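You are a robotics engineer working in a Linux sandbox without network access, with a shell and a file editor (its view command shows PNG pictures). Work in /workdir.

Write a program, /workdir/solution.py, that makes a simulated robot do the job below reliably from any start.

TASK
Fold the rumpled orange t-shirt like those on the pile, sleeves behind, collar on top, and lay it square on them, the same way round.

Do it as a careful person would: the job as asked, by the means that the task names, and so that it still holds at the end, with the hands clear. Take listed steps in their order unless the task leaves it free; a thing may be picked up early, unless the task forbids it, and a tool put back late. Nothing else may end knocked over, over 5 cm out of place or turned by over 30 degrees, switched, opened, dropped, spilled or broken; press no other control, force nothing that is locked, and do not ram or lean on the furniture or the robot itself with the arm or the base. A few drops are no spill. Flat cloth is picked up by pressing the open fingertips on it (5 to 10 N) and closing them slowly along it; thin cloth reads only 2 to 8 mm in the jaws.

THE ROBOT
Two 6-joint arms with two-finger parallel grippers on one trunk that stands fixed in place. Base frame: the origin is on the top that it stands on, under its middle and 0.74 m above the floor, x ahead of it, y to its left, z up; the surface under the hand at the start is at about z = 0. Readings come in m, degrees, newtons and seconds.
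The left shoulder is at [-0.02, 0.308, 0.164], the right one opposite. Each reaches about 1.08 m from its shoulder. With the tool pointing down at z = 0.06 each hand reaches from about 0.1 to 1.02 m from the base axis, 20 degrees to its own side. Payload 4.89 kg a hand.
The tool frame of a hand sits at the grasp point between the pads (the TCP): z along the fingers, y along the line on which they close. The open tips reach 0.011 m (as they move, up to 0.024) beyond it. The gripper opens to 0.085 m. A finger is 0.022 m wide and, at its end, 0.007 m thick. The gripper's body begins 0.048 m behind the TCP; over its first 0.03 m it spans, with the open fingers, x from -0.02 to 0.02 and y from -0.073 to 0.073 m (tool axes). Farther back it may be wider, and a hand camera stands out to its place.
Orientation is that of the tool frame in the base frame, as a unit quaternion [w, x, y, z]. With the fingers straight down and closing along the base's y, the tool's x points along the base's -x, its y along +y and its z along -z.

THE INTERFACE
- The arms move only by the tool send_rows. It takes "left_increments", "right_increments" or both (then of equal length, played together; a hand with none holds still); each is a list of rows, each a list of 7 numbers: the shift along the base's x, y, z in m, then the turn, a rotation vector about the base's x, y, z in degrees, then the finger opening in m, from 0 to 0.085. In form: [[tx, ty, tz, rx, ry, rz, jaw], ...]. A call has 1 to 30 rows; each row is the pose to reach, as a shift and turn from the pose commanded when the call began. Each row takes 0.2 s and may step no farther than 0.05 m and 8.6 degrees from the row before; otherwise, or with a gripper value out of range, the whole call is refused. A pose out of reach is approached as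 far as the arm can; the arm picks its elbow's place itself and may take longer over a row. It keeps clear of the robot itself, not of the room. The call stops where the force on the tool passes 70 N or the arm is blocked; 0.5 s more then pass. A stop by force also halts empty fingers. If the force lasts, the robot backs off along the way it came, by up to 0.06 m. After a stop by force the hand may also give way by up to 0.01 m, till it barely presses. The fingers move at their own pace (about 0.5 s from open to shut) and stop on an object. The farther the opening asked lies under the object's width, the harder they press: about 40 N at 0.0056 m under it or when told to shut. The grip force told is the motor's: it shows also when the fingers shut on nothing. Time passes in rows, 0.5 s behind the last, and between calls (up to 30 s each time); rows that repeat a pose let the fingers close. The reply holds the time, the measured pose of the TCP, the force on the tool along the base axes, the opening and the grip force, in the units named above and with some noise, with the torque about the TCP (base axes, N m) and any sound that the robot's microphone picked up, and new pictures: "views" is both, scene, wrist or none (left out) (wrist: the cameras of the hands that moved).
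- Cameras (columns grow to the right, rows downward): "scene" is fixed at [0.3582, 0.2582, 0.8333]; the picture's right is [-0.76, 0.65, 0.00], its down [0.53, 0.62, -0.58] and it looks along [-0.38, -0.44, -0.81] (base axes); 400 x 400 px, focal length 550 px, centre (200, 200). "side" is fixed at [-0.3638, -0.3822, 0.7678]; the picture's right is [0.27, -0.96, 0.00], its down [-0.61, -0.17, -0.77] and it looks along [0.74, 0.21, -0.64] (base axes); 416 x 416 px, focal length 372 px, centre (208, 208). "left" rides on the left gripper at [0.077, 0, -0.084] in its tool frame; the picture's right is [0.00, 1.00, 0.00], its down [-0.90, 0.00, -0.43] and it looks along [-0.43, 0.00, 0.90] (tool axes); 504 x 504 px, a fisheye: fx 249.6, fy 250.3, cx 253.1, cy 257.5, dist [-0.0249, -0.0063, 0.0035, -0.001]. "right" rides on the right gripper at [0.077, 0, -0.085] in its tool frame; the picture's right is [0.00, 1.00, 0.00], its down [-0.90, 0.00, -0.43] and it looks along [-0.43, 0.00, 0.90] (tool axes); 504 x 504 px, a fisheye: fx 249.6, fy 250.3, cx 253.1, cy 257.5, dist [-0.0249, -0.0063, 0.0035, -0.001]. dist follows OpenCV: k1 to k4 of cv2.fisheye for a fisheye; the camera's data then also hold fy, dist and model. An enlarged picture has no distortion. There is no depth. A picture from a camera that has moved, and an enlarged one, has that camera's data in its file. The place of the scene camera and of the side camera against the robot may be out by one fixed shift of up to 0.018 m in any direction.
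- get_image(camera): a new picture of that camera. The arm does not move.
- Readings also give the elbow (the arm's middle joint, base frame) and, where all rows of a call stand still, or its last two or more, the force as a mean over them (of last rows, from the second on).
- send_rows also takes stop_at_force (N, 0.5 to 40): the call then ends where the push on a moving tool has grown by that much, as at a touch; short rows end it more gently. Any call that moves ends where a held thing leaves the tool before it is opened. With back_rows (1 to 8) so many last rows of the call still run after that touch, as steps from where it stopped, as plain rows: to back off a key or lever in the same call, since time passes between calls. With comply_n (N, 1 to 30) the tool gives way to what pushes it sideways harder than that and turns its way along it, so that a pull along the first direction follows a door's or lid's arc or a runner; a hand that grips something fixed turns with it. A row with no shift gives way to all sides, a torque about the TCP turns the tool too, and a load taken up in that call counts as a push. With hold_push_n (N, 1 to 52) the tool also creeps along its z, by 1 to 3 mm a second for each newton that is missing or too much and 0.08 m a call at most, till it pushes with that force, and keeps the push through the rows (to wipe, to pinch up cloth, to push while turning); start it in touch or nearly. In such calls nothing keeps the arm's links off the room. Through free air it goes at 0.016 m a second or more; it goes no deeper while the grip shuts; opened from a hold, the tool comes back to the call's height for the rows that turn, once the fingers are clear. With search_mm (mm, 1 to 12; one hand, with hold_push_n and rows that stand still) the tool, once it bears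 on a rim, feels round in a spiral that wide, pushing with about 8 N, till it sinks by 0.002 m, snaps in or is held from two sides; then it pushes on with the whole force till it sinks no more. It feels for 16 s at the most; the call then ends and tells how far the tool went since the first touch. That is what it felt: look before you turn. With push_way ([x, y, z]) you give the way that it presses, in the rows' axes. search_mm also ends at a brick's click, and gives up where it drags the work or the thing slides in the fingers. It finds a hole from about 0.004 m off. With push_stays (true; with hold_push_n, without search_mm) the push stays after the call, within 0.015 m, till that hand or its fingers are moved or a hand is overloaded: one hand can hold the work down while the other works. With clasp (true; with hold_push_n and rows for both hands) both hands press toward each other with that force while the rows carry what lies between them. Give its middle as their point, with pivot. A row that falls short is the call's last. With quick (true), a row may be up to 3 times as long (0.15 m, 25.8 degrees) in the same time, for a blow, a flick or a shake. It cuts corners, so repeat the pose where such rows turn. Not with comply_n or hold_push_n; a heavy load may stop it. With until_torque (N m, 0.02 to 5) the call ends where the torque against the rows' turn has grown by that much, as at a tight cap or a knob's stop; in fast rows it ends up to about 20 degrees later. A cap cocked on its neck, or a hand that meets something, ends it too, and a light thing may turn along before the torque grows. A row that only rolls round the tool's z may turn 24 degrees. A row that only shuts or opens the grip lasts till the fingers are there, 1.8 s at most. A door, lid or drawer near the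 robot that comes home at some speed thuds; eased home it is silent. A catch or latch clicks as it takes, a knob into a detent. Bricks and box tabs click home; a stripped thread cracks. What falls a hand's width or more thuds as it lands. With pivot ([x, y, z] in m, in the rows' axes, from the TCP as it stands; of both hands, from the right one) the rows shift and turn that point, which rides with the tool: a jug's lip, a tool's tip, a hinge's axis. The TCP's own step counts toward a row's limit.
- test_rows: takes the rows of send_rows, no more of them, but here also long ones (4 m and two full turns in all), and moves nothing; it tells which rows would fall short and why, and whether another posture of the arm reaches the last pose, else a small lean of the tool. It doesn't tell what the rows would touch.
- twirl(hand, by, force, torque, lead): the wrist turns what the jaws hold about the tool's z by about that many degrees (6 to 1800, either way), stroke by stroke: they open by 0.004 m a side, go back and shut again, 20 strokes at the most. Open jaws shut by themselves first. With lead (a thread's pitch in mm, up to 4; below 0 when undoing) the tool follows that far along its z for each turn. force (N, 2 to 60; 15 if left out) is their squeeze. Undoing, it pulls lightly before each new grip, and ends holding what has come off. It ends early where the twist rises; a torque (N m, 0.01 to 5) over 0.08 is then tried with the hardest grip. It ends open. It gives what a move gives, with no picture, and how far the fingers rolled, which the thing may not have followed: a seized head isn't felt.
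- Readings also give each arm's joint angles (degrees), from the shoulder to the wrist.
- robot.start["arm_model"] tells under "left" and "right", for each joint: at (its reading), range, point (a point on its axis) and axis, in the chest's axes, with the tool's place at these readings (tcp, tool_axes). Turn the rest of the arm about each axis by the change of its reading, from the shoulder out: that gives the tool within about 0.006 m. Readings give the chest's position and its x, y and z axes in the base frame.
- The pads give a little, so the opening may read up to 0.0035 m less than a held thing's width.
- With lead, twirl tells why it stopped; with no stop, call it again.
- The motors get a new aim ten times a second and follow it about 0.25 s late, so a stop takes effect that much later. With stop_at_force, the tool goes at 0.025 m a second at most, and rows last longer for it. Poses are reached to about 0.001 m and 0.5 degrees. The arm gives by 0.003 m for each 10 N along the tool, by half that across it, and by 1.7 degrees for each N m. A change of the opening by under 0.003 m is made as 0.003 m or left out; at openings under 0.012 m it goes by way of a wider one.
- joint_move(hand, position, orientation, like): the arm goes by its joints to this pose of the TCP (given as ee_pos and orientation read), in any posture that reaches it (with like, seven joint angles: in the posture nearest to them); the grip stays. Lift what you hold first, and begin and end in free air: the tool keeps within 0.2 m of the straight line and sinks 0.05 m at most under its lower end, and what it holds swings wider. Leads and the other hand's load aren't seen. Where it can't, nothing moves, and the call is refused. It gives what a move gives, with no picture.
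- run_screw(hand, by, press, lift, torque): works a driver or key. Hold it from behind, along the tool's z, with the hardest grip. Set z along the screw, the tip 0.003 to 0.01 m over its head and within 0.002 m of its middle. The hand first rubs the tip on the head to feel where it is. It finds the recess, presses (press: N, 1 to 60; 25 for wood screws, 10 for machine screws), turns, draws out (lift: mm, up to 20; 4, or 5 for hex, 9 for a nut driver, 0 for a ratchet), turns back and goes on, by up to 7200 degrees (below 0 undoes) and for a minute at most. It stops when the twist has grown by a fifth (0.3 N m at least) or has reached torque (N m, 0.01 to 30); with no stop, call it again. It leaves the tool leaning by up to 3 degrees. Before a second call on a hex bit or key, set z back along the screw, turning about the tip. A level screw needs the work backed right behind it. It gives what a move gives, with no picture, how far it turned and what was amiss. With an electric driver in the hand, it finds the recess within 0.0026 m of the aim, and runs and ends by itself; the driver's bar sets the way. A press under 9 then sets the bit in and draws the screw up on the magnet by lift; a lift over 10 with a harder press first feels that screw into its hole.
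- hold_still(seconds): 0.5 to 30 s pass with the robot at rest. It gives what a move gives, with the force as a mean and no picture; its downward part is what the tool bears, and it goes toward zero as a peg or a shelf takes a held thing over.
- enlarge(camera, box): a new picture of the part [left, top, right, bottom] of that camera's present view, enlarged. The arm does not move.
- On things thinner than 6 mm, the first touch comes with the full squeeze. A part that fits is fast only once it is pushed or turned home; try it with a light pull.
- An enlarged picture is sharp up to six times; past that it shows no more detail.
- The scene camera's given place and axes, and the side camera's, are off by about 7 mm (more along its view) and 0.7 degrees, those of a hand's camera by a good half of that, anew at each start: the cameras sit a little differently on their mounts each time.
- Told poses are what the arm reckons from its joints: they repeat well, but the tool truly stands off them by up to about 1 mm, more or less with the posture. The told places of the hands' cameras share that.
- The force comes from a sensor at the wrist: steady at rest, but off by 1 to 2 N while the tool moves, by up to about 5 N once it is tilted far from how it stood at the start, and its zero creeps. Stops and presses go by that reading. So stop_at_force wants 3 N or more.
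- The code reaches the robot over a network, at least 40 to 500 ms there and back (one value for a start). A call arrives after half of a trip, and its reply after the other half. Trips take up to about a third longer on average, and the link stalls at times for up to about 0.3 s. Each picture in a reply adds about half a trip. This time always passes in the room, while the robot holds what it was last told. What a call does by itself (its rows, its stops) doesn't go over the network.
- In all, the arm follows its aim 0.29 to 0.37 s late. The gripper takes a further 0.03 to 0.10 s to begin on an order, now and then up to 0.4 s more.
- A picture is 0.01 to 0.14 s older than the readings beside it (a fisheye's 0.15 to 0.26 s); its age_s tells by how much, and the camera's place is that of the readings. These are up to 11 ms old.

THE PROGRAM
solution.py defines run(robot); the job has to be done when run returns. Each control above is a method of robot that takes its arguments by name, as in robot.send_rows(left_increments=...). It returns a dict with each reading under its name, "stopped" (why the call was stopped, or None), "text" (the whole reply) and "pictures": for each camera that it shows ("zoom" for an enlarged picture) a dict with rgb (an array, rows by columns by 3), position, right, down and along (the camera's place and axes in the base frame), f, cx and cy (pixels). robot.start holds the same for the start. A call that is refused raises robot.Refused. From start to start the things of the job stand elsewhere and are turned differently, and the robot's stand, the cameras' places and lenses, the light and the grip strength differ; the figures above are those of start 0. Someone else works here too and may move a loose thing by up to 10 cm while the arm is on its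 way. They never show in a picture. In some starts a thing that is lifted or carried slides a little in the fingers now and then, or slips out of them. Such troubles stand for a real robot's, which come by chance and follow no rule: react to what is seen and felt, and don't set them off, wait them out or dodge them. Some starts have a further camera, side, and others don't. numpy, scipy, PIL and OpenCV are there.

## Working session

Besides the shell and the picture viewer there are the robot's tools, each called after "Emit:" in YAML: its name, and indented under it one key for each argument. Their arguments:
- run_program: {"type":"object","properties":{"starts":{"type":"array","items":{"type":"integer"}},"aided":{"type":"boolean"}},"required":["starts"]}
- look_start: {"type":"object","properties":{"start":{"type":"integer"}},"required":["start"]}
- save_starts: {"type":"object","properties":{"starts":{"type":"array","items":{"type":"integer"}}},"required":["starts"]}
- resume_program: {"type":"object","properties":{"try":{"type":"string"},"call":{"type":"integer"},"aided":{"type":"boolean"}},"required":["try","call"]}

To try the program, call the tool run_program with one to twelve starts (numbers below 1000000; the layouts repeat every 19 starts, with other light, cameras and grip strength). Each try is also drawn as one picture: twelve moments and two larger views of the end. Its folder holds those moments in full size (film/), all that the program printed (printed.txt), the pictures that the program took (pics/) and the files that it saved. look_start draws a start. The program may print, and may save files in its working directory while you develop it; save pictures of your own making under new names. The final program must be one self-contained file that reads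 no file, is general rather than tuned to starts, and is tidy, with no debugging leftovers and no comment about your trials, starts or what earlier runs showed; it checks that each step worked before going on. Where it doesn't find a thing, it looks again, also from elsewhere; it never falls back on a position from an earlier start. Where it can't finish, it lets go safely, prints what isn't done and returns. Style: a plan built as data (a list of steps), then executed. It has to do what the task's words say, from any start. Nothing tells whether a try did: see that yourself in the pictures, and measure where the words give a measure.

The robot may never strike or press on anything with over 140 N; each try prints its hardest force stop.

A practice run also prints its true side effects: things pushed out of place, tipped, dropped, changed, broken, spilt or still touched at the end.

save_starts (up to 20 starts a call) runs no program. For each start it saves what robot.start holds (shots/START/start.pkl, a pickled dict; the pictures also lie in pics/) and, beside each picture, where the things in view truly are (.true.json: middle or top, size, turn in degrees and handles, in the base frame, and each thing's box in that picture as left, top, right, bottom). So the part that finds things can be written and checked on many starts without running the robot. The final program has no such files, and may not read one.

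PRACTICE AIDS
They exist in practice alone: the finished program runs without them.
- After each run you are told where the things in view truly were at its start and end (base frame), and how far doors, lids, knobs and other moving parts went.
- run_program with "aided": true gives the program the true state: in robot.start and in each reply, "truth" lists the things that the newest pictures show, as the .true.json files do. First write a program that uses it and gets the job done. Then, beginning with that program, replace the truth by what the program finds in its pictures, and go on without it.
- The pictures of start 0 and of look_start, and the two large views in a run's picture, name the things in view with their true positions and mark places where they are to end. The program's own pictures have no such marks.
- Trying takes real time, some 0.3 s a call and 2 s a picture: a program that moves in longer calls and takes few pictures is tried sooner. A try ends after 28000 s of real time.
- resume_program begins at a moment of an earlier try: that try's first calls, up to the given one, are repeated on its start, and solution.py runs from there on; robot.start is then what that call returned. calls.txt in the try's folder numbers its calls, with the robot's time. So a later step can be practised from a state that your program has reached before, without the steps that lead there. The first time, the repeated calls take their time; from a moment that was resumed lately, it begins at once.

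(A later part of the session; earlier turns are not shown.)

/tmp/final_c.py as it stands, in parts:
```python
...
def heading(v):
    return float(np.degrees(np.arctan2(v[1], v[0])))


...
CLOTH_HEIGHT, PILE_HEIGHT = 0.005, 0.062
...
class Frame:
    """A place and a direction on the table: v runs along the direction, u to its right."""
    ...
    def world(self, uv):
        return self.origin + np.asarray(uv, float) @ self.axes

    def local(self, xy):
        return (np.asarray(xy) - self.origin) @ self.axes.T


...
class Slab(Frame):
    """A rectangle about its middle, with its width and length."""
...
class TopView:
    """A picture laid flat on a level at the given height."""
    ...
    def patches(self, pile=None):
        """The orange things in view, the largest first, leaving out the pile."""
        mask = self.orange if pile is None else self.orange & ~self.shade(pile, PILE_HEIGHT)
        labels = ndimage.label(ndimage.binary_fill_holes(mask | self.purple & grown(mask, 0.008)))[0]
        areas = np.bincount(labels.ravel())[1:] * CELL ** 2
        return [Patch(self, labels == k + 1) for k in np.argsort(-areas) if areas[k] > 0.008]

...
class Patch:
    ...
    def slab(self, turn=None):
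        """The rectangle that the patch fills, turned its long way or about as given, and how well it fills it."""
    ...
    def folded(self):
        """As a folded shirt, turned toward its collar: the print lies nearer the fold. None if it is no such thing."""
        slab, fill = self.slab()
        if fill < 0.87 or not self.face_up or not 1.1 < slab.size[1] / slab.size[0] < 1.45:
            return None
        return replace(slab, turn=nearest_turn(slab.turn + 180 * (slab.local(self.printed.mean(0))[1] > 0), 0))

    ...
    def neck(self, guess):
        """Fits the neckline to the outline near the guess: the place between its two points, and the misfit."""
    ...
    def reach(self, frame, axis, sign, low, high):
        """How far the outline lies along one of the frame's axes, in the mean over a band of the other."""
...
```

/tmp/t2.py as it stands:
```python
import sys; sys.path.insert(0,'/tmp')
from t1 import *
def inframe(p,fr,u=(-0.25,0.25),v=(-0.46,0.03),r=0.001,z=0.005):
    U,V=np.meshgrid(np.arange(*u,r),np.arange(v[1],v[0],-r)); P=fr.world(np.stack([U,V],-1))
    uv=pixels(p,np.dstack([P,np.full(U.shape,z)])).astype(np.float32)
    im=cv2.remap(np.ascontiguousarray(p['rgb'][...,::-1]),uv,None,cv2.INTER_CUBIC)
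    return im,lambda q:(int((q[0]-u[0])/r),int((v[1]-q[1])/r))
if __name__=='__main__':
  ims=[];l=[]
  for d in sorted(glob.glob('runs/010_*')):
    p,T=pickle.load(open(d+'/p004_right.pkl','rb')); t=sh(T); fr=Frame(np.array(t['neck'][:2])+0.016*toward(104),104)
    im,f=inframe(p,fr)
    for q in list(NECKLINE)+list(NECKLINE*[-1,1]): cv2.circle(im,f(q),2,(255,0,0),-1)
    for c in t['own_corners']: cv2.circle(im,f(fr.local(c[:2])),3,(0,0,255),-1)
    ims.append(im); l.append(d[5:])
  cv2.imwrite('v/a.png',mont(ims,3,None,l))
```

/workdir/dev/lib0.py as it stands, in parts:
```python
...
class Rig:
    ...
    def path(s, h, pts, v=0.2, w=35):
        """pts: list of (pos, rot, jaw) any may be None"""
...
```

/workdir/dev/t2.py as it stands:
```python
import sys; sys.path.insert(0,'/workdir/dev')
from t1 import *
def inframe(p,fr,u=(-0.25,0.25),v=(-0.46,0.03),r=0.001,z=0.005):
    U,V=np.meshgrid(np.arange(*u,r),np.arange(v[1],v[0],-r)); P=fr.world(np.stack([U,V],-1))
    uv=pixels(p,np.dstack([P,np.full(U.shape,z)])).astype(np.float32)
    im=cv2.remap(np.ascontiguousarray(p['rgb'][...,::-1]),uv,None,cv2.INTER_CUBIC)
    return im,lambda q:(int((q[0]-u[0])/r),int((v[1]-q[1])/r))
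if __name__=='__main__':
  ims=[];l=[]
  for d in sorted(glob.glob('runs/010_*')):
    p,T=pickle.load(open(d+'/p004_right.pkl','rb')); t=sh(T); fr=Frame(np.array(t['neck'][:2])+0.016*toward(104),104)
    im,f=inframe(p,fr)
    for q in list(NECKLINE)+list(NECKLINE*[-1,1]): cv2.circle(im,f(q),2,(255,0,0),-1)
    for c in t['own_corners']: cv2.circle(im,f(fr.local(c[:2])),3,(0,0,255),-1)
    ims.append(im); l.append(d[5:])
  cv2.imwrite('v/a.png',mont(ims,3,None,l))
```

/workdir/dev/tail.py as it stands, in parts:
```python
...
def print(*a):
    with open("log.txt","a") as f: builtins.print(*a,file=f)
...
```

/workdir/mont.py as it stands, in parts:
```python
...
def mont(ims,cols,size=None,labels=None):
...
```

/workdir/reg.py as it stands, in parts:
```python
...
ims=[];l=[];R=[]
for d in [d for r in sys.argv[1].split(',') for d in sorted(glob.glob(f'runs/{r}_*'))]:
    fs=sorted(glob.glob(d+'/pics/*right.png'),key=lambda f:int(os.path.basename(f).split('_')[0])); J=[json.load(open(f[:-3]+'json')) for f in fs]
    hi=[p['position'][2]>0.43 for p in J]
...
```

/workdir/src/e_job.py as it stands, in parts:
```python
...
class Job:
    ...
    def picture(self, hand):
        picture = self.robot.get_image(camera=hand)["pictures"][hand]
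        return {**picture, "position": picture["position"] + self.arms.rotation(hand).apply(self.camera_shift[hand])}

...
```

Emit:
run_program:
  starts: [207,208,209,210,211,212,213,214,215,216,217,218]

```text
start 207: the program ran to its end; ended at 237 s after 97 calls; force stops 0; side effects: none; picture: runs/043_start207/film.png
truly, at the start (base frame, m): orange t-shirt middle [0.263, -0.092, 0.026], its own corners (two of the hem, then the upper outer ends) [[0.267, -0.073, 0.001], [0.215, -0.115, 0.001], [0.182, -0.141, 0.005], [0.327, -0.016, 0.001]], the middle of its top edge [0.149, -0.107, 0.001], 24% lying open; yellow plug middle [0.214, 0.072, 0.008], turned -90.0 degrees; folded orange t-shirt middle [0.157, -0.645, 0.052], turned -91.0 degrees; yellow plug middle [0.214, 0.18, 0.008], turned -90.0 degrees; yellow lead middle [0.18, 0.126, 0.003]; folded orange t-shirt middle [0.169, -0.647, 0.031], turned -90.0 degrees; folded orange t-shirt middle [0.162, -0.644, 0.01], turned -93.0 degrees
truly, at the end (base frame, m): orange t-shirt middle [0.157, -0.655, 0.077], its own corners (two of the hem, then the upper outer ends) [[0.253, -0.593, 0.067], [0.232, -0.699, 0.068], [0.172, -0.703, 0.079], [0.164, -0.626, 0.072]], the middle of its top edge [0.27, -0.656, 0.063], 29% lying open; folded orange t-shirt middle [0.158, -0.653, 0.052], turned -91.0 degrees; folded orange t-shirt middle [0.17, -0.654, 0.031], turned -90.0 degrees; yellow plug middle [0.214, 0.072, 0.008], turned -90.0 degrees; yellow plug middle [0.214, 0.18, 0.008], turned -90.0 degrees; folded orange t-shirt middle [0.166, -0.652, 0.01], turned -91.0 degrees; white plug middle [0.216, 0.224, 0.008], turned -90.0 degrees; yellow lead middle [0.18, 0.126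, 0.003]; white lead middle [0.18, 0.279, 0.003]; white plug middle [0.216, 0.332, 0.008], turned -90.0 degrees; wiring chart middle [0.547, 0.43, 0.133], turned -90.0 degrees

start 208: the program ran to its end; ended at 294 s after 98 calls; force stops 0; side effects: none; picture: runs/043_start208/film.png
truly, at the start (base frame, m): orange t-shirt middle [0.093, -0.188, 0.026], its own corners (two of the hem, then the upper outer ends) [[0.102, -0.172, 0.001], [0.04, -0.197, 0.001], [0.001, -0.213, 0.005], [0.176, -0.135, 0.001]], the middle of its top edge [-0.021, -0.171, 0.001], 24% lying open; yellow plug middle [0.164, 0.022, 0.008], turned -90.0 degrees; wiring chart middle [0.497, 0.38, 0.133], turned -90.0 degrees; yellow plug middle [0.164, 0.13, 0.008], turned -90.0 degrees
truly, at the end (base frame, m): orange t-shirt middle [0.129, -0.697, 0.078], its own corners (two of the hem, then the upper outer ends) [[0.199, -0.627, 0.065], [0.189, -0.721, 0.073], [0.192, -0.759, 0.077], [0.15, -0.67, 0.083]], the middle of its top edge [0.247, -0.686, 0.064], 27% lying open; folded orange t-shirt middle [0.136, -0.7, 0.052], turned -82.0 degrees; folded orange t-shirt middle [0.148, -0.695, 0.031], turned -81.0 degrees; folded orange t-shirt middle [0.145, -0.694, 0.01], turned -81.0 degrees; yellow plug middle [0.164, 0.13, 0.008], turned -90.0 degrees; white plug middle [0.167, 0.174, 0.008], turned -90.0 degrees; yellow plug middle [0.164, 0.022, 0.008], turned -90.0 degrees; yellow lead middle [0.13, 0.076, 0.003]; wiring chart middle [0.497, 0.38, 0.133], turned -90.0 degrees; white plug middle [0.167, 0.282, 0.008], turned -90.0 degrees; white lead middle [0.13, 0.229, 0.003]

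start 209: the program ran to its end; ended at 251 s after 95 calls; force stops 0; side effects: none; picture: runs/043_start209/film.png
truly, at the start (base frame, m): orange t-shirt middle [0.213, -0.163, 0.026], its own corners (two of the hem, then the upper outer ends) [[0.222, -0.146, 0.001], [0.16, -0.172, 0.001], [0.122, -0.189, 0.005], [0.295, -0.107, 0.001]], the middle of its top edge [0.099, -0.148, 0.001], 24% lying open; yellow plug middle [0.164, 0.022, 0.008], turned -90.0 degrees; yellow plug middle [0.164, 0.13, 0.008], turned -90.0 degrees; yellow lead middle [0.13, 0.076, 0.003]; white plug middle [0.166, 0.174, 0.008], turned -90.0 degrees
truly, at the end (base frame, m): orange t-shirt middle [0.115, -0.69, 0.078], its own corners (two of the hem, then the upper outer ends) [[0.207, -0.653, 0.075], [0.187, -0.738, 0.068], [0.138, -0.761, 0.077], [0.158, -0.673, 0.084]], the middle of its top edge [0.225, -0.734, 0.063], 26% lying open; folded orange t-shirt middle [0.119, -0.688, 0.052], turned -106.0 degrees; folded orange t-shirt middle [0.129, -0.696, 0.031], turned -105.0 degrees; folded orange t-shirt middle [0.126, -0.695, 0.01], turned -105.0 degrees; yellow plug middle [0.164, 0.13, 0.008], turned -90.0 degrees; white plug middle [0.166, 0.174, 0.008], turned -90.0 degrees; yellow plug middle [0.164, 0.022, 0.008], turned -90.0 degrees; yellow lead middle [0.13, 0.076, 0.003]; wiring chart middle [0.497, 0.38, 0.133], turned -90.0 degrees; white plug middle [0.166, 0.282, 0.008], turned -90.0 degrees; white lead middle [0.13, 0.229, 0.003]

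start 210: the program ran to its end; ended at 244 s after 96 calls; force stops 0; side effects: none; picture: runs/043_start210/film.png
truly, at the start (base frame, m): orange t-shirt middle [0.15, -0.148, 0.026], its own corners (two of the hem, then the upper outer ends) [[0.162, -0.133, 0.001], [0.096, -0.146, 0.001], [0.055, -0.154, 0.005], [0.241, -0.111, 0.001]], the middle of its top edge [0.041, -0.109, 0.001], 24% lying open; yellow plug middle [0.164, 0.022, 0.008], turned -90.0 degrees
truly, at the end (base frame, m): orange t-shirt middle [0.144, -0.633, 0.078], its own corners (two of the hem, then the upper outer ends) [[0.223, -0.575, 0.064], [0.236, -0.655, 0.069], [0.171, -0.666, 0.079], [0.153, -0.628, 0.083]], the middle of its top edge [0.253, -0.606, 0.064], 26% lying open; folded orange t-shirt middle [0.152, -0.632, 0.052], turned -79.0 degrees; folded orange t-shirt middle [0.165, -0.626, 0.031], turned -78.0 degrees; folded orange t-shirt middle [0.162, -0.624, 0.01], turned -78.0 degrees; yellow plug middle [0.164, 0.13, 0.008], turned -90.0 degrees; white plug middle [0.167, 0.174, 0.008], turned -90.0 degrees; yellow plug middle [0.164, 0.022, 0.008], turned -90.0 degrees; wiring chart middle [0.497, 0.38, 0.133], turned -90.0 degrees; yellow lead middle [0.13, 0.076, 0.003]; white plug middle [0.167, 0.282, 0.008], turned -90.0 degrees; white lead middle [0.13, 0.229, 0.003]

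start 211: the program ran to its end; ended at 302 s after 130 calls; force stops 0; side effects: none; picture: runs/043_start211/film.png
truly, at the start (base frame, m): orange t-shirt middle [0.255, -0.074, 0.026], its own corners (two of the hem, then the upper outer ends) [[0.261, -0.056, 0.001], [0.204, -0.091, 0.001], [0.168, -0.113, 0.005], [0.327, -0.006, 0.001]], the middle of its top edge [0.14, -0.076, 0.001], 24% lying open; folded orange t-shirt middle [0.146, -0.652, 0.052], turned -75.0 degrees; yellow plug middle [0.214, 0.072, 0.008], turned -90.0 degrees; folded orange t-shirt middle [0.158, -0.649, 0.031], turned -74.0 degrees; folded orange t-shirt middle [0.151, -0.643, 0.01], turned -77.0 degrees; yellow lead middle [0.18, 0.126, 0.003]; yellow plug middle [0.214, 0.18, 0.008], turned -90.0 degrees; white plug middle [0.217, 0.224, 0.008], turned -90.0 degrees
truly, at the end (base frame, m): orange t-shirt middle [0.13, -0.648, 0.077], its own corners (two of the hem, then the upper outer ends) [[0.199, -0.571, 0.07], [0.215, -0.688, 0.08], [0.159, -0.686, 0.087], [0.146, -0.602, 0.073]], the middle of its top edge [0.232, -0.602, 0.064], 27% lying open; folded orange t-shirt middle [0.144, -0.65, 0.052], turned -75.0 degrees; yellow plug middle [0.214, 0.072, 0.008], turned -90.0 degrees; yellow plug middle [0.214, 0.18, 0.008], turned -90.0 degrees; folded orange t-shirt middle [0.156, -0.646, 0.031], turned -74.0 degrees; white plug middle [0.217, 0.224, 0.008], turned -90.0 degrees; yellow lead middle [0.18, 0.126, 0.003]; folded orange t-shirt middle [0.152, -0.644, 0.01], turned -75.0 degrees; white lead middle [0.18, 0.279, 0.003]; white plug middle [0.217, 0.332, 0.008], turned -90.0 degrees; wiring chart middle [0.547, 0.43, 0.133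], turned -90.0 degrees
Did not work out: shake the shirt out

start 212: the program ran to its end; ended at 248 s after 98 calls; force stops 0; side effects: none; picture: runs/043_start212/film.png
truly, at the start (base frame, m): orange t-shirt middle [0.122, -0.167, 0.026], its own corners (two of the hem, then the upper outer ends) [[0.125, -0.148, 0.001], [0.076, -0.193, 0.001], [0.045, -0.222, 0.005], [0.181, -0.087, 0.001]], the middle of its top edge [0.01, -0.191, 0.001], 24% lying open; yellow plug middle [0.164, -0.028, 0.008], turned -90.0 degrees; folded orange t-shirt middle [0.17, -0.738, 0.052], turned -104.0 degrees; yellow plug middle [0.164, 0.08, 0.008], turned -90.0 degrees; folded orange t-shirt middle [0.179, -0.747, 0.031], turned -103.0 degrees; yellow lead middle [0.13, 0.026, 0.003]; white plug middle [0.166, 0.124, 0.008], turned -90.0 degrees; folded orange t-shirt middle [0.174, -0.739, 0.01], turned -105.0 degrees
truly, at the end (base frame, m): orange t-shirt middle [0.165, -0.744, 0.078], its own corners (two of the hem, then the upper outer ends) [[0.255, -0.72, 0.066], [0.217, -0.806, 0.068], [0.182, -0.815, 0.089], [0.193, -0.722, 0.088]], the middle of its top edge [0.276, -0.788, 0.063], 27% lying open; folded orange t-shirt middle [0.17, -0.744, 0.052], turned -103.0 degrees; folded orange t-shirt middle [0.18, -0.753, 0.031], turned -103.0 degrees; folded orange t-shirt middle [0.177, -0.752, 0.01], turned -103.0 degrees; wiring chart middle [0.497, 0.33, 0.133], turned -90.0 degrees; white plug middle [0.166, 0.124, 0.008], turned -90.0 degrees; yellow plug middle [0.164, 0.08, 0.008], turned -90.0 degrees; white plug middle [0.166, 0.232, 0.008], turned -90.0 degrees; white lead middle [0.13, 0.179, 0.003]; yellow plug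 middle [0.164, -0.028, 0.008], turned -90.0 degrees; yellow lead middle [0.13, 0.026, 0.003]

start 213: the program ran to its end; ended at 289 s after 97 calls; force stops 0; side effects: none; picture: runs/043_start213/film.png
truly, at the start (base frame, m): orange t-shirt middle [0.215, -0.12, 0.026], its own corners (two of the hem, then the upper outer ends) [[0.223, -0.103, 0.001], [0.164, -0.135, 0.001], [0.127, -0.155, 0.005], [0.292, -0.057, 0.001]], the middle of its top edge [0.1, -0.116, 0.001], 24% lying open; yellow plug middle [0.164, 0.022, 0.008], turned -90.0 degrees; folded orange t-shirt middle [0.109, -0.682, 0.052], turned -88.0 degrees; folded orange t-shirt middle [0.122, -0.682, 0.031], turned -87.0 degrees
truly, at the end (base frame, m): orange t-shirt middle [0.103, -0.691, 0.077], its own corners (two of the hem, then the upper outer ends) [[0.169, -0.647, 0.07], [0.18, -0.726, 0.075], [0.155, -0.725, 0.072], [0.135, -0.68, 0.077]], the middle of its top edge [0.222, -0.701, 0.064], 28% lying open; folded orange t-shirt middle [0.111, -0.69, 0.052], turned -88.0 degrees; folded orange t-shirt middle [0.125, -0.688, 0.031], turned -87.0 degrees; folded orange t-shirt middle [0.121, -0.687, 0.01], turned -87.0 degrees; yellow plug middle [0.164, 0.13, 0.008], turned -90.0 degrees; white plug middle [0.166, 0.174, 0.008], turned -90.0 degrees; yellow plug middle [0.164, 0.022, 0.008], turned -90.0 degrees; yellow lead middle [0.13, 0.076, 0.003]; wiring chart middle [0.497, 0.38, 0.133], turned -90.0 degrees; white plug middle [0.166, 0.282, 0.008], turned -90.0 degrees; white lead middle [0.13, 0.229, 0.003]

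start 214: the program ran to its end; ended at 261 s after 98 calls; force stops 0; side effects: none; picture: runs/043_start214/film.png
truly, at the start (base frame, m): orange t-shirt middle [0.124, -0.205, 0.026], its own corners (two of the hem, then the upper outer ends) [[0.137, -0.191, 0.001], [0.07, -0.2, 0.001], [0.029, -0.205, 0.005], [0.217, -0.173, 0.001]], the middle of its top edge [0.018, -0.16, 0.001], 24% lying open; folded orange t-shirt middle [0.098, -0.648, 0.052], turned -104.0 degrees; folded orange t-shirt middle [0.106, -0.658, 0.031], turned -103.0 degrees; folded orange t-shirt middle [0.102, -0.649, 0.01], turned -106.0 degrees; yellow plug middle [0.164, 0.022, 0.008], turned -90.0 degrees
truly, at the end (base frame, m): orange t-shirt middle [0.087, -0.662, 0.077], its own corners (two of the hem, then the upper outer ends) [[0.154, -0.656, 0.07], [0.137, -0.699, 0.077], [0.118, -0.73, 0.072], [0.126, -0.645, 0.083]], the middle of its top edge [0.198, -0.715, 0.064], 28% lying open; folded orange t-shirt middle [0.098, -0.658, 0.052], turned -106.0 degrees; folded orange t-shirt middle [0.107, -0.666, 0.031], turned -104.0 degrees; yellow plug middle [0.164, 0.13, 0.008], turned -90.0 degrees; white plug middle [0.166, 0.174, 0.008], turned -90.0 degrees; yellow plug middle [0.164, 0.022, 0.008], turned -90.0 degrees; folded orange t-shirt middle [0.103, -0.662, 0.01], turned -104.0 degrees; yellow lead middle [0.13, 0.076, 0.003]; wiring chart middle [0.497, 0.38, 0.133], turned -90.0 degrees; white plug middle [0.166, 0.282, 0.008], turned -90.0 degrees; white lead middle [0.13, 0.229, 0.003]

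start 215: the program ran to its end; ended at 262 s after 95 calls; force stops 0; side effects: none; picture: runs/043_start215/film.png
truly, at the start (base frame, m): orange t-shirt middle [0.264, -0.112, 0.026], its own corners (two of the hem, then the upper outer ends) [[0.265, -0.093, 0.001], [0.22, -0.143, 0.001], [0.193, -0.175, 0.005], [0.314, -0.027, 0.001]], the middle of its top edge [0.154, -0.147, 0.001], 24% lying open
truly, at the end (base frame, m): orange t-shirt middle [0.118, -0.667, 0.075], its own corners (two of the hem, then the upper outer ends) [[0.197, -0.606, 0.066], [0.209, -0.709, 0.067], [0.163, -0.714, 0.077], [0.131, -0.639, 0.077]], the middle of its top edge [0.235, -0.649, 0.064], 29% lying open; yellow plug middle [0.214, 0.072, 0.008], turned -90.0 degrees; yellow plug middle [0.214, 0.18, 0.008], turned -90.0 degrees; folded orange t-shirt middle [0.125, -0.665, 0.052], turned -82.0 degrees; white plug middle [0.217, 0.224, 0.008], turned -90.0 degrees; folded orange t-shirt middle [0.137, -0.659, 0.031], turned -82.0 degrees; yellow lead middle [0.18, 0.126, 0.003]; folded orange t-shirt middle [0.132, -0.658, 0.01], turned -82.0 degrees; white lead middle [0.18, 0.279, 0.003]; white plug middle [0.217, 0.332, 0.008], turned -90.0 degrees; wiring chart middle [0.547, 0.43, 0.133], turned -90.0 degrees

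start 216: the program ran to its end; ended at 253 s after 98 calls; force stops 0; side effects: none; picture: runs/043_start216/film.png
truly, at the start (base frame, m): orange t-shirt middle [0.217, -0.18, 0.026], its own corners (two of the hem, then the upper outer ends) [[0.227, -0.164, 0.001], [0.164, -0.186, 0.001], [0.124, -0.2, 0.005], [0.302, -0.13, 0.001]], the middle of its top edge [0.104, -0.158, 0.001], 23% lying open; yellow plug middle [0.164, 0.022, 0.008], turned -90.0 degrees; wiring chart middle [0.497, 0.38, 0.133], turned -90.0 degrees; yellow plug middle [0.164, 0.13, 0.008], turned -90.0 degrees
truly, at the end (base frame, m): orange t-shirt middle [0.059, -0.634, 0.079], its own corners (two of the hem, then the upper outer ends) [[0.116, -0.597, 0.075], [0.139, -0.646, 0.067], [0.122, -0.682, 0.076], [0.084, -0.579, 0.089]], the middle of its top edge [0.179, -0.646, 0.064], 26% lying open; yellow plug middle [0.164, 0.13, 0.008], turned -90.0 degrees; white plug middle [0.167, 0.174, 0.008], turned -90.0 degrees; yellow plug middle [0.164, 0.022, 0.008], turned -90.0 degrees; yellow lead middle [0.13, 0.076, 0.003]; folded orange t-shirt middle [0.065, -0.63, 0.052], turned -84.0 degrees; wiring chart middle [0.497, 0.38, 0.133], turned -90.0 degrees; folded orange t-shirt middle [0.078, -0.624, 0.031], turned -84.0 degrees; white plug middle [0.167, 0.282, 0.008], turned -90.0 degrees; white lead middle [0.13, 0.229, 0.003]; folded orange t-shirt middle [0.076, -0.623, 0.01], turned -84.0 degrees

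start 217: the program ran to its end; ended at 251 s after 96 calls; force stops 0; side effects: none; picture: runs/043_start217/film.png
truly, at the start (base frame, m): orange t-shirt middle [0.249, -0.133, 0.026], its own corners (two of the hem, then the upper outer ends) [[0.262, -0.12, 0.001], [0.195, -0.127, 0.001], [0.154, -0.132, 0.005], [0.343, -0.103, 0.001]], the middle of its top edge [0.144, -0.086, 0.001], 24% lying open; yellow plug middle [0.214, 0.072, 0.008], turned -90.0 degrees; yellow lead middle [0.18, 0.126, 0.003]; yellow plug middle [0.214, 0.18, 0.008], turned -90.0 degrees; folded orange t-shirt middle [0.169, -0.613, 0.052], turned -80.0 degrees; folded orange t-shirt middle [0.182, -0.608, 0.031], turned -79.0 degrees
truly, at the end (base frame, m): orange t-shirt middle [0.165, -0.614, 0.076], its own corners (two of the hem, then the upper outer ends) [[0.244, -0.538, 0.068], [0.262, -0.661, 0.068], [0.217, -0.674, 0.078], [0.195, -0.636, 0.087]], the middle of its top edge [0.274, -0.594, 0.064], 29% lying open; folded orange t-shirt middle [0.173, -0.61, 0.052], turned -79.0 degrees; folded orange t-shirt middle [0.184, -0.604, 0.031], turned -78.0 degrees; yellow plug middle [0.214, 0.072, 0.008], turned -90.0 degrees; yellow plug middle [0.214, 0.18, 0.008], turned -90.0 degrees; white plug middle [0.216, 0.224, 0.008], turned -90.0 degrees; folded orange t-shirt middle [0.18, -0.602, 0.01], turned -79.0 degrees; yellow lead middle [0.18, 0.126, 0.003]; white lead middle [0.18, 0.279, 0.003]; white plug middle [0.216, 0.332, 0.008], turned -90.0 degrees; wiring chart middle [0.547, 0.43, 0.133], turned -90.0 degrees

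start 218: the program ran to its end; ended at 272 s after 100 calls; force stops 0; side effects: none; picture: runs/043_start218/film.png
truly, at the start (base frame, m): orange t-shirt middle [0.103, -0.155, 0.026], its own corners (two of the hem, then the upper outer ends) [[0.109, -0.137, 0.001], [0.052, -0.174, 0.001], [0.017, -0.197, 0.005], [0.173, -0.086, 0.001]], the middle of its top edge [-0.012, -0.16, 0.001], 24% lying open; yellow plug middle [0.164, -0.028, 0.008], turned -90.0 degrees; yellow plug middle [0.164, 0.08, 0.008], turned -90.0 degrees; folded orange t-shirt middle [0.116, -0.72, 0.052], turned -80.0 degrees; wiring chart middle [0.497, 0.33, 0.133], turned -90.0 degrees; yellow lead middle [0.13, 0.026, 0.003]; white plug middle [0.167, 0.124, 0.008], turned -90.0 degrees; folded orange t-shirt middle [0.128, -0.715, 0.031], turned -79.0 degrees
truly, at the end (base frame, m): orange t-shirt middle [0.115, -0.726, 0.078], its own corners (two of the hem, then the upper outer ends) [[0.183, -0.668, 0.073], [0.186, -0.763, 0.072], [0.158, -0.784, 0.079], [0.129, -0.685, 0.076]], the middle of its top edge [0.232, -0.719, 0.062], 27% lying open; folded orange t-shirt middle [0.118, -0.727, 0.052], turned -81.0 degrees; folded orange t-shirt middle [0.13, -0.721, 0.031], turned -81.0 degrees; folded orange t-shirt middle [0.127, -0.72, 0.01], turned -81.0 degrees; wiring chart middle [0.497, 0.33, 0.133], turned -90.0 degrees; white plug middle [0.167, 0.124, 0.008], turned -90.0 degrees; yellow plug middle [0.164, 0.08, 0.008], turned -90.0 degrees; white plug middle [0.167, 0.232, 0.008], turned -90.0 degrees; white lead middle [0.13, 0.179, 0.003]; yellow plug middle [0.164, -0.028, 0.008], turned -90.0 degrees; yellow lead middle [0.13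, 0.026, 0.003]
```

```bash
cd /workdir; python3 ev.py 043
```

```text
043_start207 pile 0.177 x 0.211 shirt 0.202 x 0.224 edges off (mm) [6, 9, 3, 8] farthest [14 17] bulge 9 print turn -1.8 | 0 setbacks
043_start208 pile 0.175 x 0.208 shirt 0.181 x 0.226 edges off (mm) [5, -4, 6, 9] farthest [11 16] bulge 7 print turn -2.3 | 0 setbacks
043_start209 pile 0.173 x 0.204 shirt 0.172 x 0.218 edges off (mm) [-7, 2, 3, 9] farthest [ 8 17] bulge 9 print turn -4.6 | 0 setbacks
043_start210 pile 0.172 x 0.204 shirt 0.174 x 0.213 edges off (mm) [2, -2, 3, 1] farthest [ 7 10] bulge 7 print turn 2.3 | 0 setbacks
043_start211 pile 0.173 x 0.207 shirt 0.182 x 0.212 edges off (mm) [10, -2, 5, -2] farthest [13 10] bulge 11 print turn 3.9 | 1 setbacks
043_start212 pile 0.174 x 0.206 shirt 0.172 x 0.219 edges off (mm) [-4, -1, 2, 8] farthest [ 4 16] bulge 8 print turn -5.2 | 0 setbacks
043_start213 pile 0.175 x 0.208 shirt 0.184 x 0.224 edges off (mm) [1, 6, 8, 6] farthest [10 13] bulge 7 print turn -2.4 | 0 setbacks
043_start214 pile 0.175 x 0.206 shirt 0.181 x 0.224 edges off (mm) [-7, -1, 9, 7] farthest [18 16] bulge 19 print turn -8.9 | 0 setbacks
043_start215 pile 0.176 x 0.209 shirt 0.191 x 0.226 edges off (mm) [2, 9, 7, 9] farthest [13 16] bulge 6 print turn -0.3 | 0 setbacks
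043_start216 pile 0.180 x 0.213 shirt 0.180 x 0.229 edges off (mm) [-4, -4, 4, 10] farthest [14 17] bulge 19 print turn -6.2 | 0 setbacks
043_start217 pile 0.173 x 0.205 shirt 0.192 x 0.212 edges off (mm) [10, 8, 3, -3] farthest [16  9] bulge 10 print turn -4.2 | 0 setbacks
043_start218 pile 0.176 x 0.208 shirt 0.177 x 0.224 edges off (mm) [5, -4, 4, 9] farthest [ 7 18] bulge 9 print turn -3.4 | 0 setbacks
```

View /workdir/v/a.png

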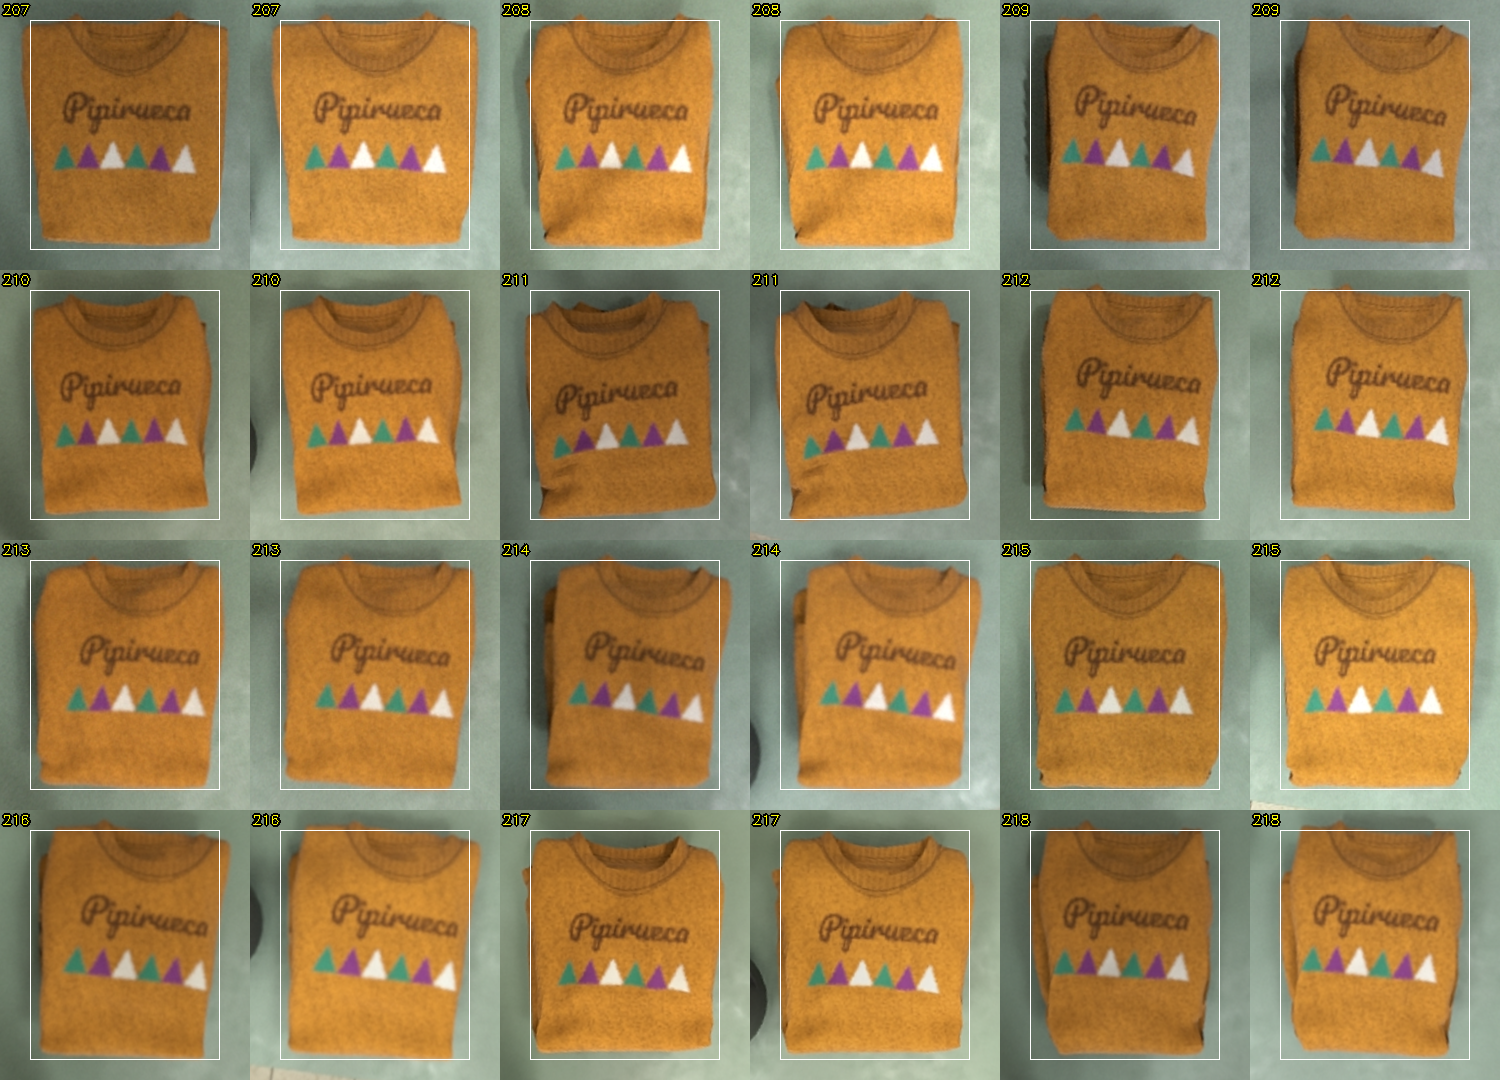

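```bash
cd /workdir; cat > pk.py <<'E'
"""pk.py RUNS: the packet on the table before stacking against the result"""
import sys; sys.path.insert(0,'/workdir/dev')
from t2 import *
def load(f):
    p=json.load(open(f[:-3]+'json')); p={k:np.array(v) if isinstance(v,list) else v for k,v in p.items()}; p['rgb']=cv2.imread(f)[...,::-1]; return p
R=[]
for d in [d for r in sys.argv[1].split(',') for d in sorted(glob.glob(f'runs/{r}_*'))]:
    P=[load(f) for f in sorted(glob.glob(d+'/pics/*right.png'),key=lambda f:int(os.path.basename(f).split('_')[0]))]
    k=max(i for i,p in enumerate(P) if p['position'][2]>0.43)
    near=lambda p,z:min(TopView(p,z).patches(),key=lambda q:np.linalg.norm(q.middle-p['position'][:2]))
    i=max(i for i in range(k) if P[i]['position'][2]<0.43); b=near(P[i],PILE_HEIGHT); pile=b.folded(); q=near(P[k+1],0.077)
    def pt(q):
        pr=pile.local(q.printed); mid=pr.mean(0); return heading(pr[pr[:,0]>mid[0]].mean(0)-pr[pr[:,0]<mid[0]].mean(0)),mid
    c=near(P[k],CLOTH_HEIGHT); slab=c.slab(103)[0]
    low,high=(np.mean([c.reach(slab,0,s,v-0.02,v+0.02) for s in (-1,1)]) for v in (-0.06,0.06))
    pk=Slab(slab.world(((low+high)/2,0)),slab.turn-np.degrees((high-low)/0.12),slab.size); L=pk.size[1]
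    us=[c.reach(pk,0,s,0.015-L/2,0.045-L/2)-s*0.018 for s in (-1,1)]
    vs=[c.reach(pk,1,-1,u-s*0.006-0.01,u-s*0.006+0.01) for s,u in zip((-1,1),us)]
    nk=pk.local(c.neck(Frame(c.middle,103))[0])
    t,mid=pt(q); t0,mid0=pt(b)
    R.append((t,d,[t,t0,1000*(mid-mid0)[0],1000*(mid-mid0)[1],pk.turn-103,1000*us[0],1000*us[1],1000*(vs[1]-vs[0]),1000*nk[0],1000*(nk[1]-np.mean(vs)),pile.turn,1000*pk.size[0]],inframe(P[k],pk,(-0.11,0.11),(-0.13,0.13),0.0012,0.01)[0]))
R.sort(key=lambda r:r[0])
names='turn bare du dv pkturn u0 u1 dv_edge necku neckv pile width'.split(); print(names)
for r in R: print(r[1][5:],np.round(r[2],1).tolist())
A=np.array([r[2] for r in R]); print('mean',A.mean(0).round(1)); print('corr turn',np.corrcoef(A.T)[0].round(2)); print('corr du',np.corrcoef(A.T)[2].round(2))
cv2.imwrite('v/a.png',mont([r[3] for r in R],8,None,['%s %.0f'%(r[1][14:],r[0]) for r in R]))
E
python3 pk.py 042,043
```

```text
['turn', 'bare', 'du', 'dv', 'pkturn', 'u0', 'u1', 'dv_edge', 'necku', 'neckv', 'pile', 'width']
043_start214 [-8.9, -0.7, 14.1, 14.5, 4.0, -66.4, 65.2, -12.0, -3.4, 227.0, -13.0, 172.0]
043_start216 [-6.2, -0.3, 9.7, 19.0, 4.6, -65.5, 66.4, -9.3, -3.0, 229.4, 6.0, 173.3]
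043_start212 [-5.2, -0.4, 8.0, 19.2, 6.7, -68.4, 66.8, -7.4, -4.2, 218.6, -11.0, 169.4]
042_start200 [-5.1, -0.5, 7.8, 18.9, 5.9, -66.8, 64.2, -7.9, -0.3, 220.8, 23.0, 169.9]
043_start209 [-4.6, -0.2, 3.1, 19.9, 4.6, -64.5, 65.1, -11.2, 1.0, 219.3, -13.0, 169.4]
043_start217 [-4.2, -0.0, 0.3, 9.1, 2.9, -76.7, 74.8, -3.0, 1.4, 220.1, 13.0, 186.0]
042_start196 [-4.1, 0.0, 5.8, 15.9, 3.9, -77.7, 75.1, -4.4, -0.4, 227.2, 11.0, 188.9]
043_start218 [-3.4, 0.1, 0.2, 20.2, 0.7, -65.4, 66.0, 0.6, -1.4, 225.4, 12.0, 167.0]
042_start202 [-2.7, 0.9, -2.3, 11.6, -1.9, -67.4, 68.1, 5.5, -9.8, 215.3, 9.0, 171.5]
043_start213 [-2.4, 0.3, 11.5, 15.0, 3.2, -67.7, 69.7, -9.5, -7.0, 222.6, 4.0, 178.1]
042_start199 [-2.3, 0.0, -0.4, 13.9, 4.3, -65.8, 65.1, -6.8, -0.4, 220.6, 12.0, 170.7]
043_start208 [-2.3, -0.1, 1.3, 17.6, 5.7, -62.7, 62.0, -1.4, 1.2, 222.5, 11.0, 168.5]
042_start201 [-1.9, -0.5, 1.1, 10.4, 3.2, -65.3, 65.9, 0.0, -4.5, 216.9, 23.0, 169.3]
043_start207 [-1.8, 1.1, 0.1, 17.8, 2.0, -72.0, 73.0, -6.6, 4.2, 221.8, 2.0, 183.7]
042_start197 [-1.7, 0.1, 6.7, 20.0, 3.9, -68.1, 64.5, -1.3, -1.8, 225.7, 3.0, 166.4]
042_start195 [-1.7, -0.4, 0.6, 9.0, -0.6, -76.9, 75.8, -4.1, -2.4, 222.0, -12.0, 191.7]
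042_start198 [-0.8, -0.0, -5.6, 13.8, 2.3, -70.4, 70.1, 3.3, -3.6, 213.7, 13.0, 175.0]
042_start204 [-0.7, -0.6, 1.5, 18.8, 0.6, -71.4, 71.1, 0.9, -7.3, 223.2, 8.0, 174.6]
042_start206 [-0.5, 0.1, 0.8, 14.5, 5.4, -68.7, 68.7, 1.9, -7.7, 218.2, 22.0, 175.1]
043_start215 [-0.3, -0.1, -1.3, 14.1, 3.9, -73.5, 73.2, -7.0, 3.1, 220.6, 11.0, 184.3]
042_start205 [0.3, -0.2, 8.0, 11.1, 5.9, -78.3, 76.9, -4.9, -8.4, 218.8, 24.0, 188.4]
042_start203 [0.9, -0.4, -1.3, 12.4, 3.0, -74.4, 73.0, -8.2, 3.6, 219.2, -5.0, 182.5]
043_start210 [2.3, -0.0, -0.4, 11.8, 0.1, -68.0, 66.1, -3.6, -5.1, 215.5, 13.0, 170.9]
043_start211 [3.9, 0.1, -1.7, 7.6, 5.3, -72.2, 71.5, -6.4, 3.6, 218.7, 19.0, 180.0]
mean [ -2.2  -0.1   2.8  14.8   3.3 -69.8  69.1  -4.3  -2.2 220.9   7.7 176.1]
corr turn [ 1.    0.25 -0.63 -0.48 -0.17 -0.33  0.35  0.33  0.06 -0.53  0.42  0.26]
corr du [-0.63 -0.34  1.    0.37  0.44  0.15 -0.2  -0.58 -0.25  0.61 -0.27 -0.11]
```

View /workdir/v/a.png

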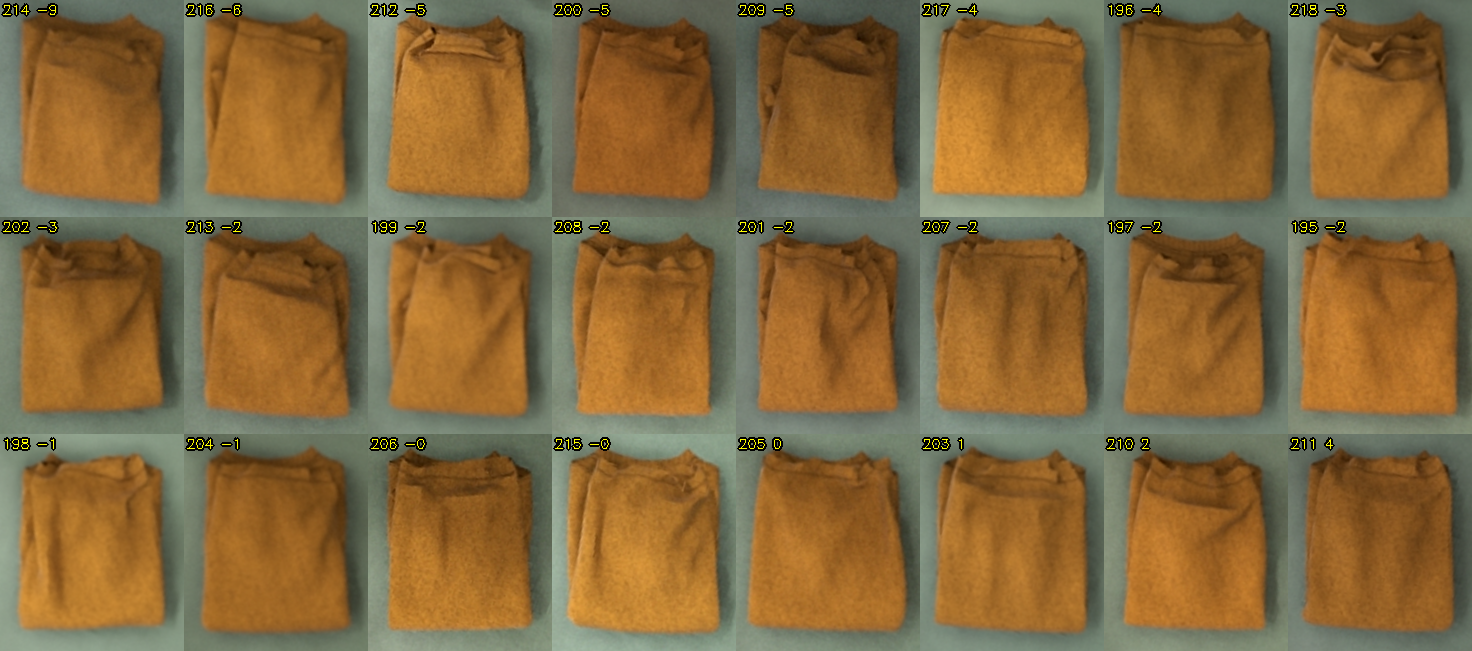

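```bash
cd /workdir; python3 - <<'E'
import numpy as np
# start: neck u (truth, mm), print turn, dv_edge, necku on table, u1-u0
D={214:(27,-8.9,-12,-3.4,131.6),216:(28,-6.2,-9.3,-3,132),212:(19,-5.2,-7.4,-4.2,135),200:(11,-5.1,-7.9,-.3,131),209:(15,-4.6,-11.2,1,130),217:(3,-4.2,-3,1.4,151),196:(17,-4.1,-4.4,-.4,153),218:(10,-3.4,.6,-1.4,131),202:(-12,-2.7,5.5,-9.8,135),213:(15,-2.4,-9.5,-7,137),199:(6,-2.3,-6.8,-.4,131),208:(1.5,-2.3,-1.4,1.2,125),201:(-4,-1.9,0,-4.5,131),207:(1,-1.8,-6.6,4.2,145),197:(6,-1.7,-1.3,-1.8,133),195:(-4,-1.7,-4.1,-2.4,153),198:(-9,-.8,3.3,-3.6,140),204:(2,-.7,.9,-7.3,142),206:(10,-.5,1.9,-7.7,137),215:(-.5,-.3,-7,3.1,147),205:(9,.3,-4.9,-8.4,155),203:(-3,.9,-8.2,3.6,147),210:(-6,2.3,-3.6,-5.1,134),211:(-24,3.9,-6.4,3.6,144)}
A=np.array(list(D.values())); sl=-A[:,2]/A[:,4]*220
for name,y in (('neck u',A[:,0]),('print turn',A[:,1])):
  for X,n in ((np.c_[np.ones(24),sl],'slant'),(np.c_[np.ones(24),sl,A[:,3]],'slant+neck')):
    for m in (np.ones(24,bool),np.arange(24)<23):
        c=np.linalg.lstsq(X[m],y[m],rcond=None)[0]; print(name,n,m.sum(),c.round(2),'raw sd %.1f resid sd %.1f'%(y[m].std(),(y-X@c)[m].std()))
E
python3 pk.py 036,039 | tail -28
```

```text
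neck u slant 24 [-0.76  0.83] raw sd 11.9 resid sd 10.2
neck u slant 23 [0.11 0.91] raw sd 10.5 resid sd 7.9
neck u slant+neck 24 [-5.61  1.12 -1.32] raw sd 11.9 resid sd 9.0
neck u slant+neck 23 [-3.15  1.08 -0.85] raw sd 10.5 resid sd 7.3
print turn slant 24 [-1.32 -0.13] raw sd 2.7 resid sd 2.5
print turn slant 23 [-1.5  -0.15] raw sd 2.5 resid sd 2.2
print turn slant+neck 24 [-0.7  -0.17  0.17] raw sd 2.7 resid sd 2.5
print turn slant+neck 23 [-1.26 -0.16  0.06] raw sd 2.5 resid sd 2.2
['turn', 'bare', 'du', 'dv', 'pkturn', 'u0', 'u1', 'dv_edge', 'necku', 'neckv', 'pile', 'width']
039_start183 [-6.1, 0.2, 10.3, 16.7, 4.7, -66.1, 64.6, -7.3, 1.7, 216.7, 8.0, 169.8]
036_start175 [-3.6, -0.9, 6.0, 25.2, 2.4, -70.6, 68.0, -10.7, 3.0, 226.9, 4.0, 177.3]
039_start191 [-3.2, 0.2, 6.0, 16.0, -1.1, -69.7, 70.1, -2.6, -7.1, 223.1, 14.0, 175.8]
039_start193 [-1.7, -0.0, -2.9, 14.5, 0.9, -66.1, 65.8, -2.9, -2.5, 219.4, -10.0, 166.6]
039_start185 [-1.7, -0.6, 7.5, 13.8, 3.9, -68.8, 69.0, -5.7, -6.8, 220.4, 8.0, 172.3]
036_start171 [-1.1, -0.0, 15.6, 24.0, 2.7, -74.6, 67.6, -8.7, 2.0, 224.5, -14.0, 179.7]
039_start186 [-1.1, 0.3, -9.8, 12.5, 3.1, -70.7, 71.3, 4.7, 2.0, 217.9, 24.0, 176.7]
036_start180 [-0.8, -0.5, 5.2, 16.4, 8.2, -68.4, 68.9, -8.2, 1.8, 221.0, 13.0, 175.2]
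036_start177 [-0.1, -0.4, -5.2, 15.6, 1.6, -70.3, 67.8, 0.7, -0.1, 221.0, 11.0, 178.2]
039_start184 [0.4, 0.1, 0.0, 10.1, 3.3, -76.2, 74.3, -1.9, -3.2, 216.5, -6.0, 187.8]
036_start181 [0.6, 0.7, -0.2, 8.4, 7.1, -61.3, 64.9, -5.8, -1.0, 219.5, 22.0, 164.6]
039_start188 [0.7, 0.2, 0.0, 9.5, 4.4, -72.4, 73.0, -1.0, -6.6, 215.7, 1.0, 180.5]
039_start194 [0.8, -0.2, -0.0, 6.0, 1.8, -74.6, 73.6, -3.7, -2.7, 217.3, 4.0, 183.0]
036_start179 [1.1, 0.4, -2.5, 14.9, 1.2, -78.7, 78.5, 2.5, -10.0, 218.8, 13.0, 191.4]
036_start172 [2.8, 0.6, 7.6, 10.2, 1.7, -72.0, 68.6, -11.3, 1.5, 220.1, 14.0, 177.6]
036_start173 [3.2, 0.1, -6.0, 9.5, 4.3, -73.9, 70.5, -8.1, 4.9, 216.2, 19.0, 181.8]
036_start174 [3.3, -0.5, -0.6, 15.4, 3.8, -67.6, 66.2, -3.9, -2.0, 224.6, -10.0, 170.7]
039_start192 [3.5, 0.6, -14.8, 7.0, 1.8, -72.5, 73.5, -1.2, -8.8, 216.8, 18.0, 182.1]
036_start176 [4.0, -0.6, 1.8, 24.4, 7.0, -69.1, 67.5, -4.9, -5.3, 226.8, -12.0, 174.1]
036_start178 [5.4, 0.2, -0.9, 9.3, 2.5, -71.7, 70.4, -7.5, 6.4, 219.0, 4.0, 176.7]
039_start187 [5.6, -0.7, -14.8, 10.9, 4.0, -74.0, 74.5, 4.7, 10.5, 223.3, 23.0, 189.7]
036_start182 [6.2, -1.0, -6.5, 6.6, 4.8, -70.1, 71.3, 0.5, 1.1, 224.0, 25.0, 175.8]
039_start190 [6.5, -0.8, 2.3, 11.5, 3.2, -68.1, 67.5, -3.7, -1.4, 217.6, -13.0, 169.7]
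039_start189 [8.7, 0.3, -4.3, 9.8, -0.0, -68.7, 70.1, -0.1, -2.4, 216.6, 12.0, 171.6]
mean [  1.4  -0.1  -0.3  13.3   3.2 -70.7  69.9  -3.6  -1.1 220.2   7.2 177. ]
corr turn [ 1.   -0.12 -0.51 -0.47  0.   -0.13  0.27  0.27  0.14 -0.06  0.07  0.11]
corr du [-0.51 -0.04  1.    0.55  0.08  0.16 -0.48 -0.72 -0.08  0.24 -0.49 -0.31]
```

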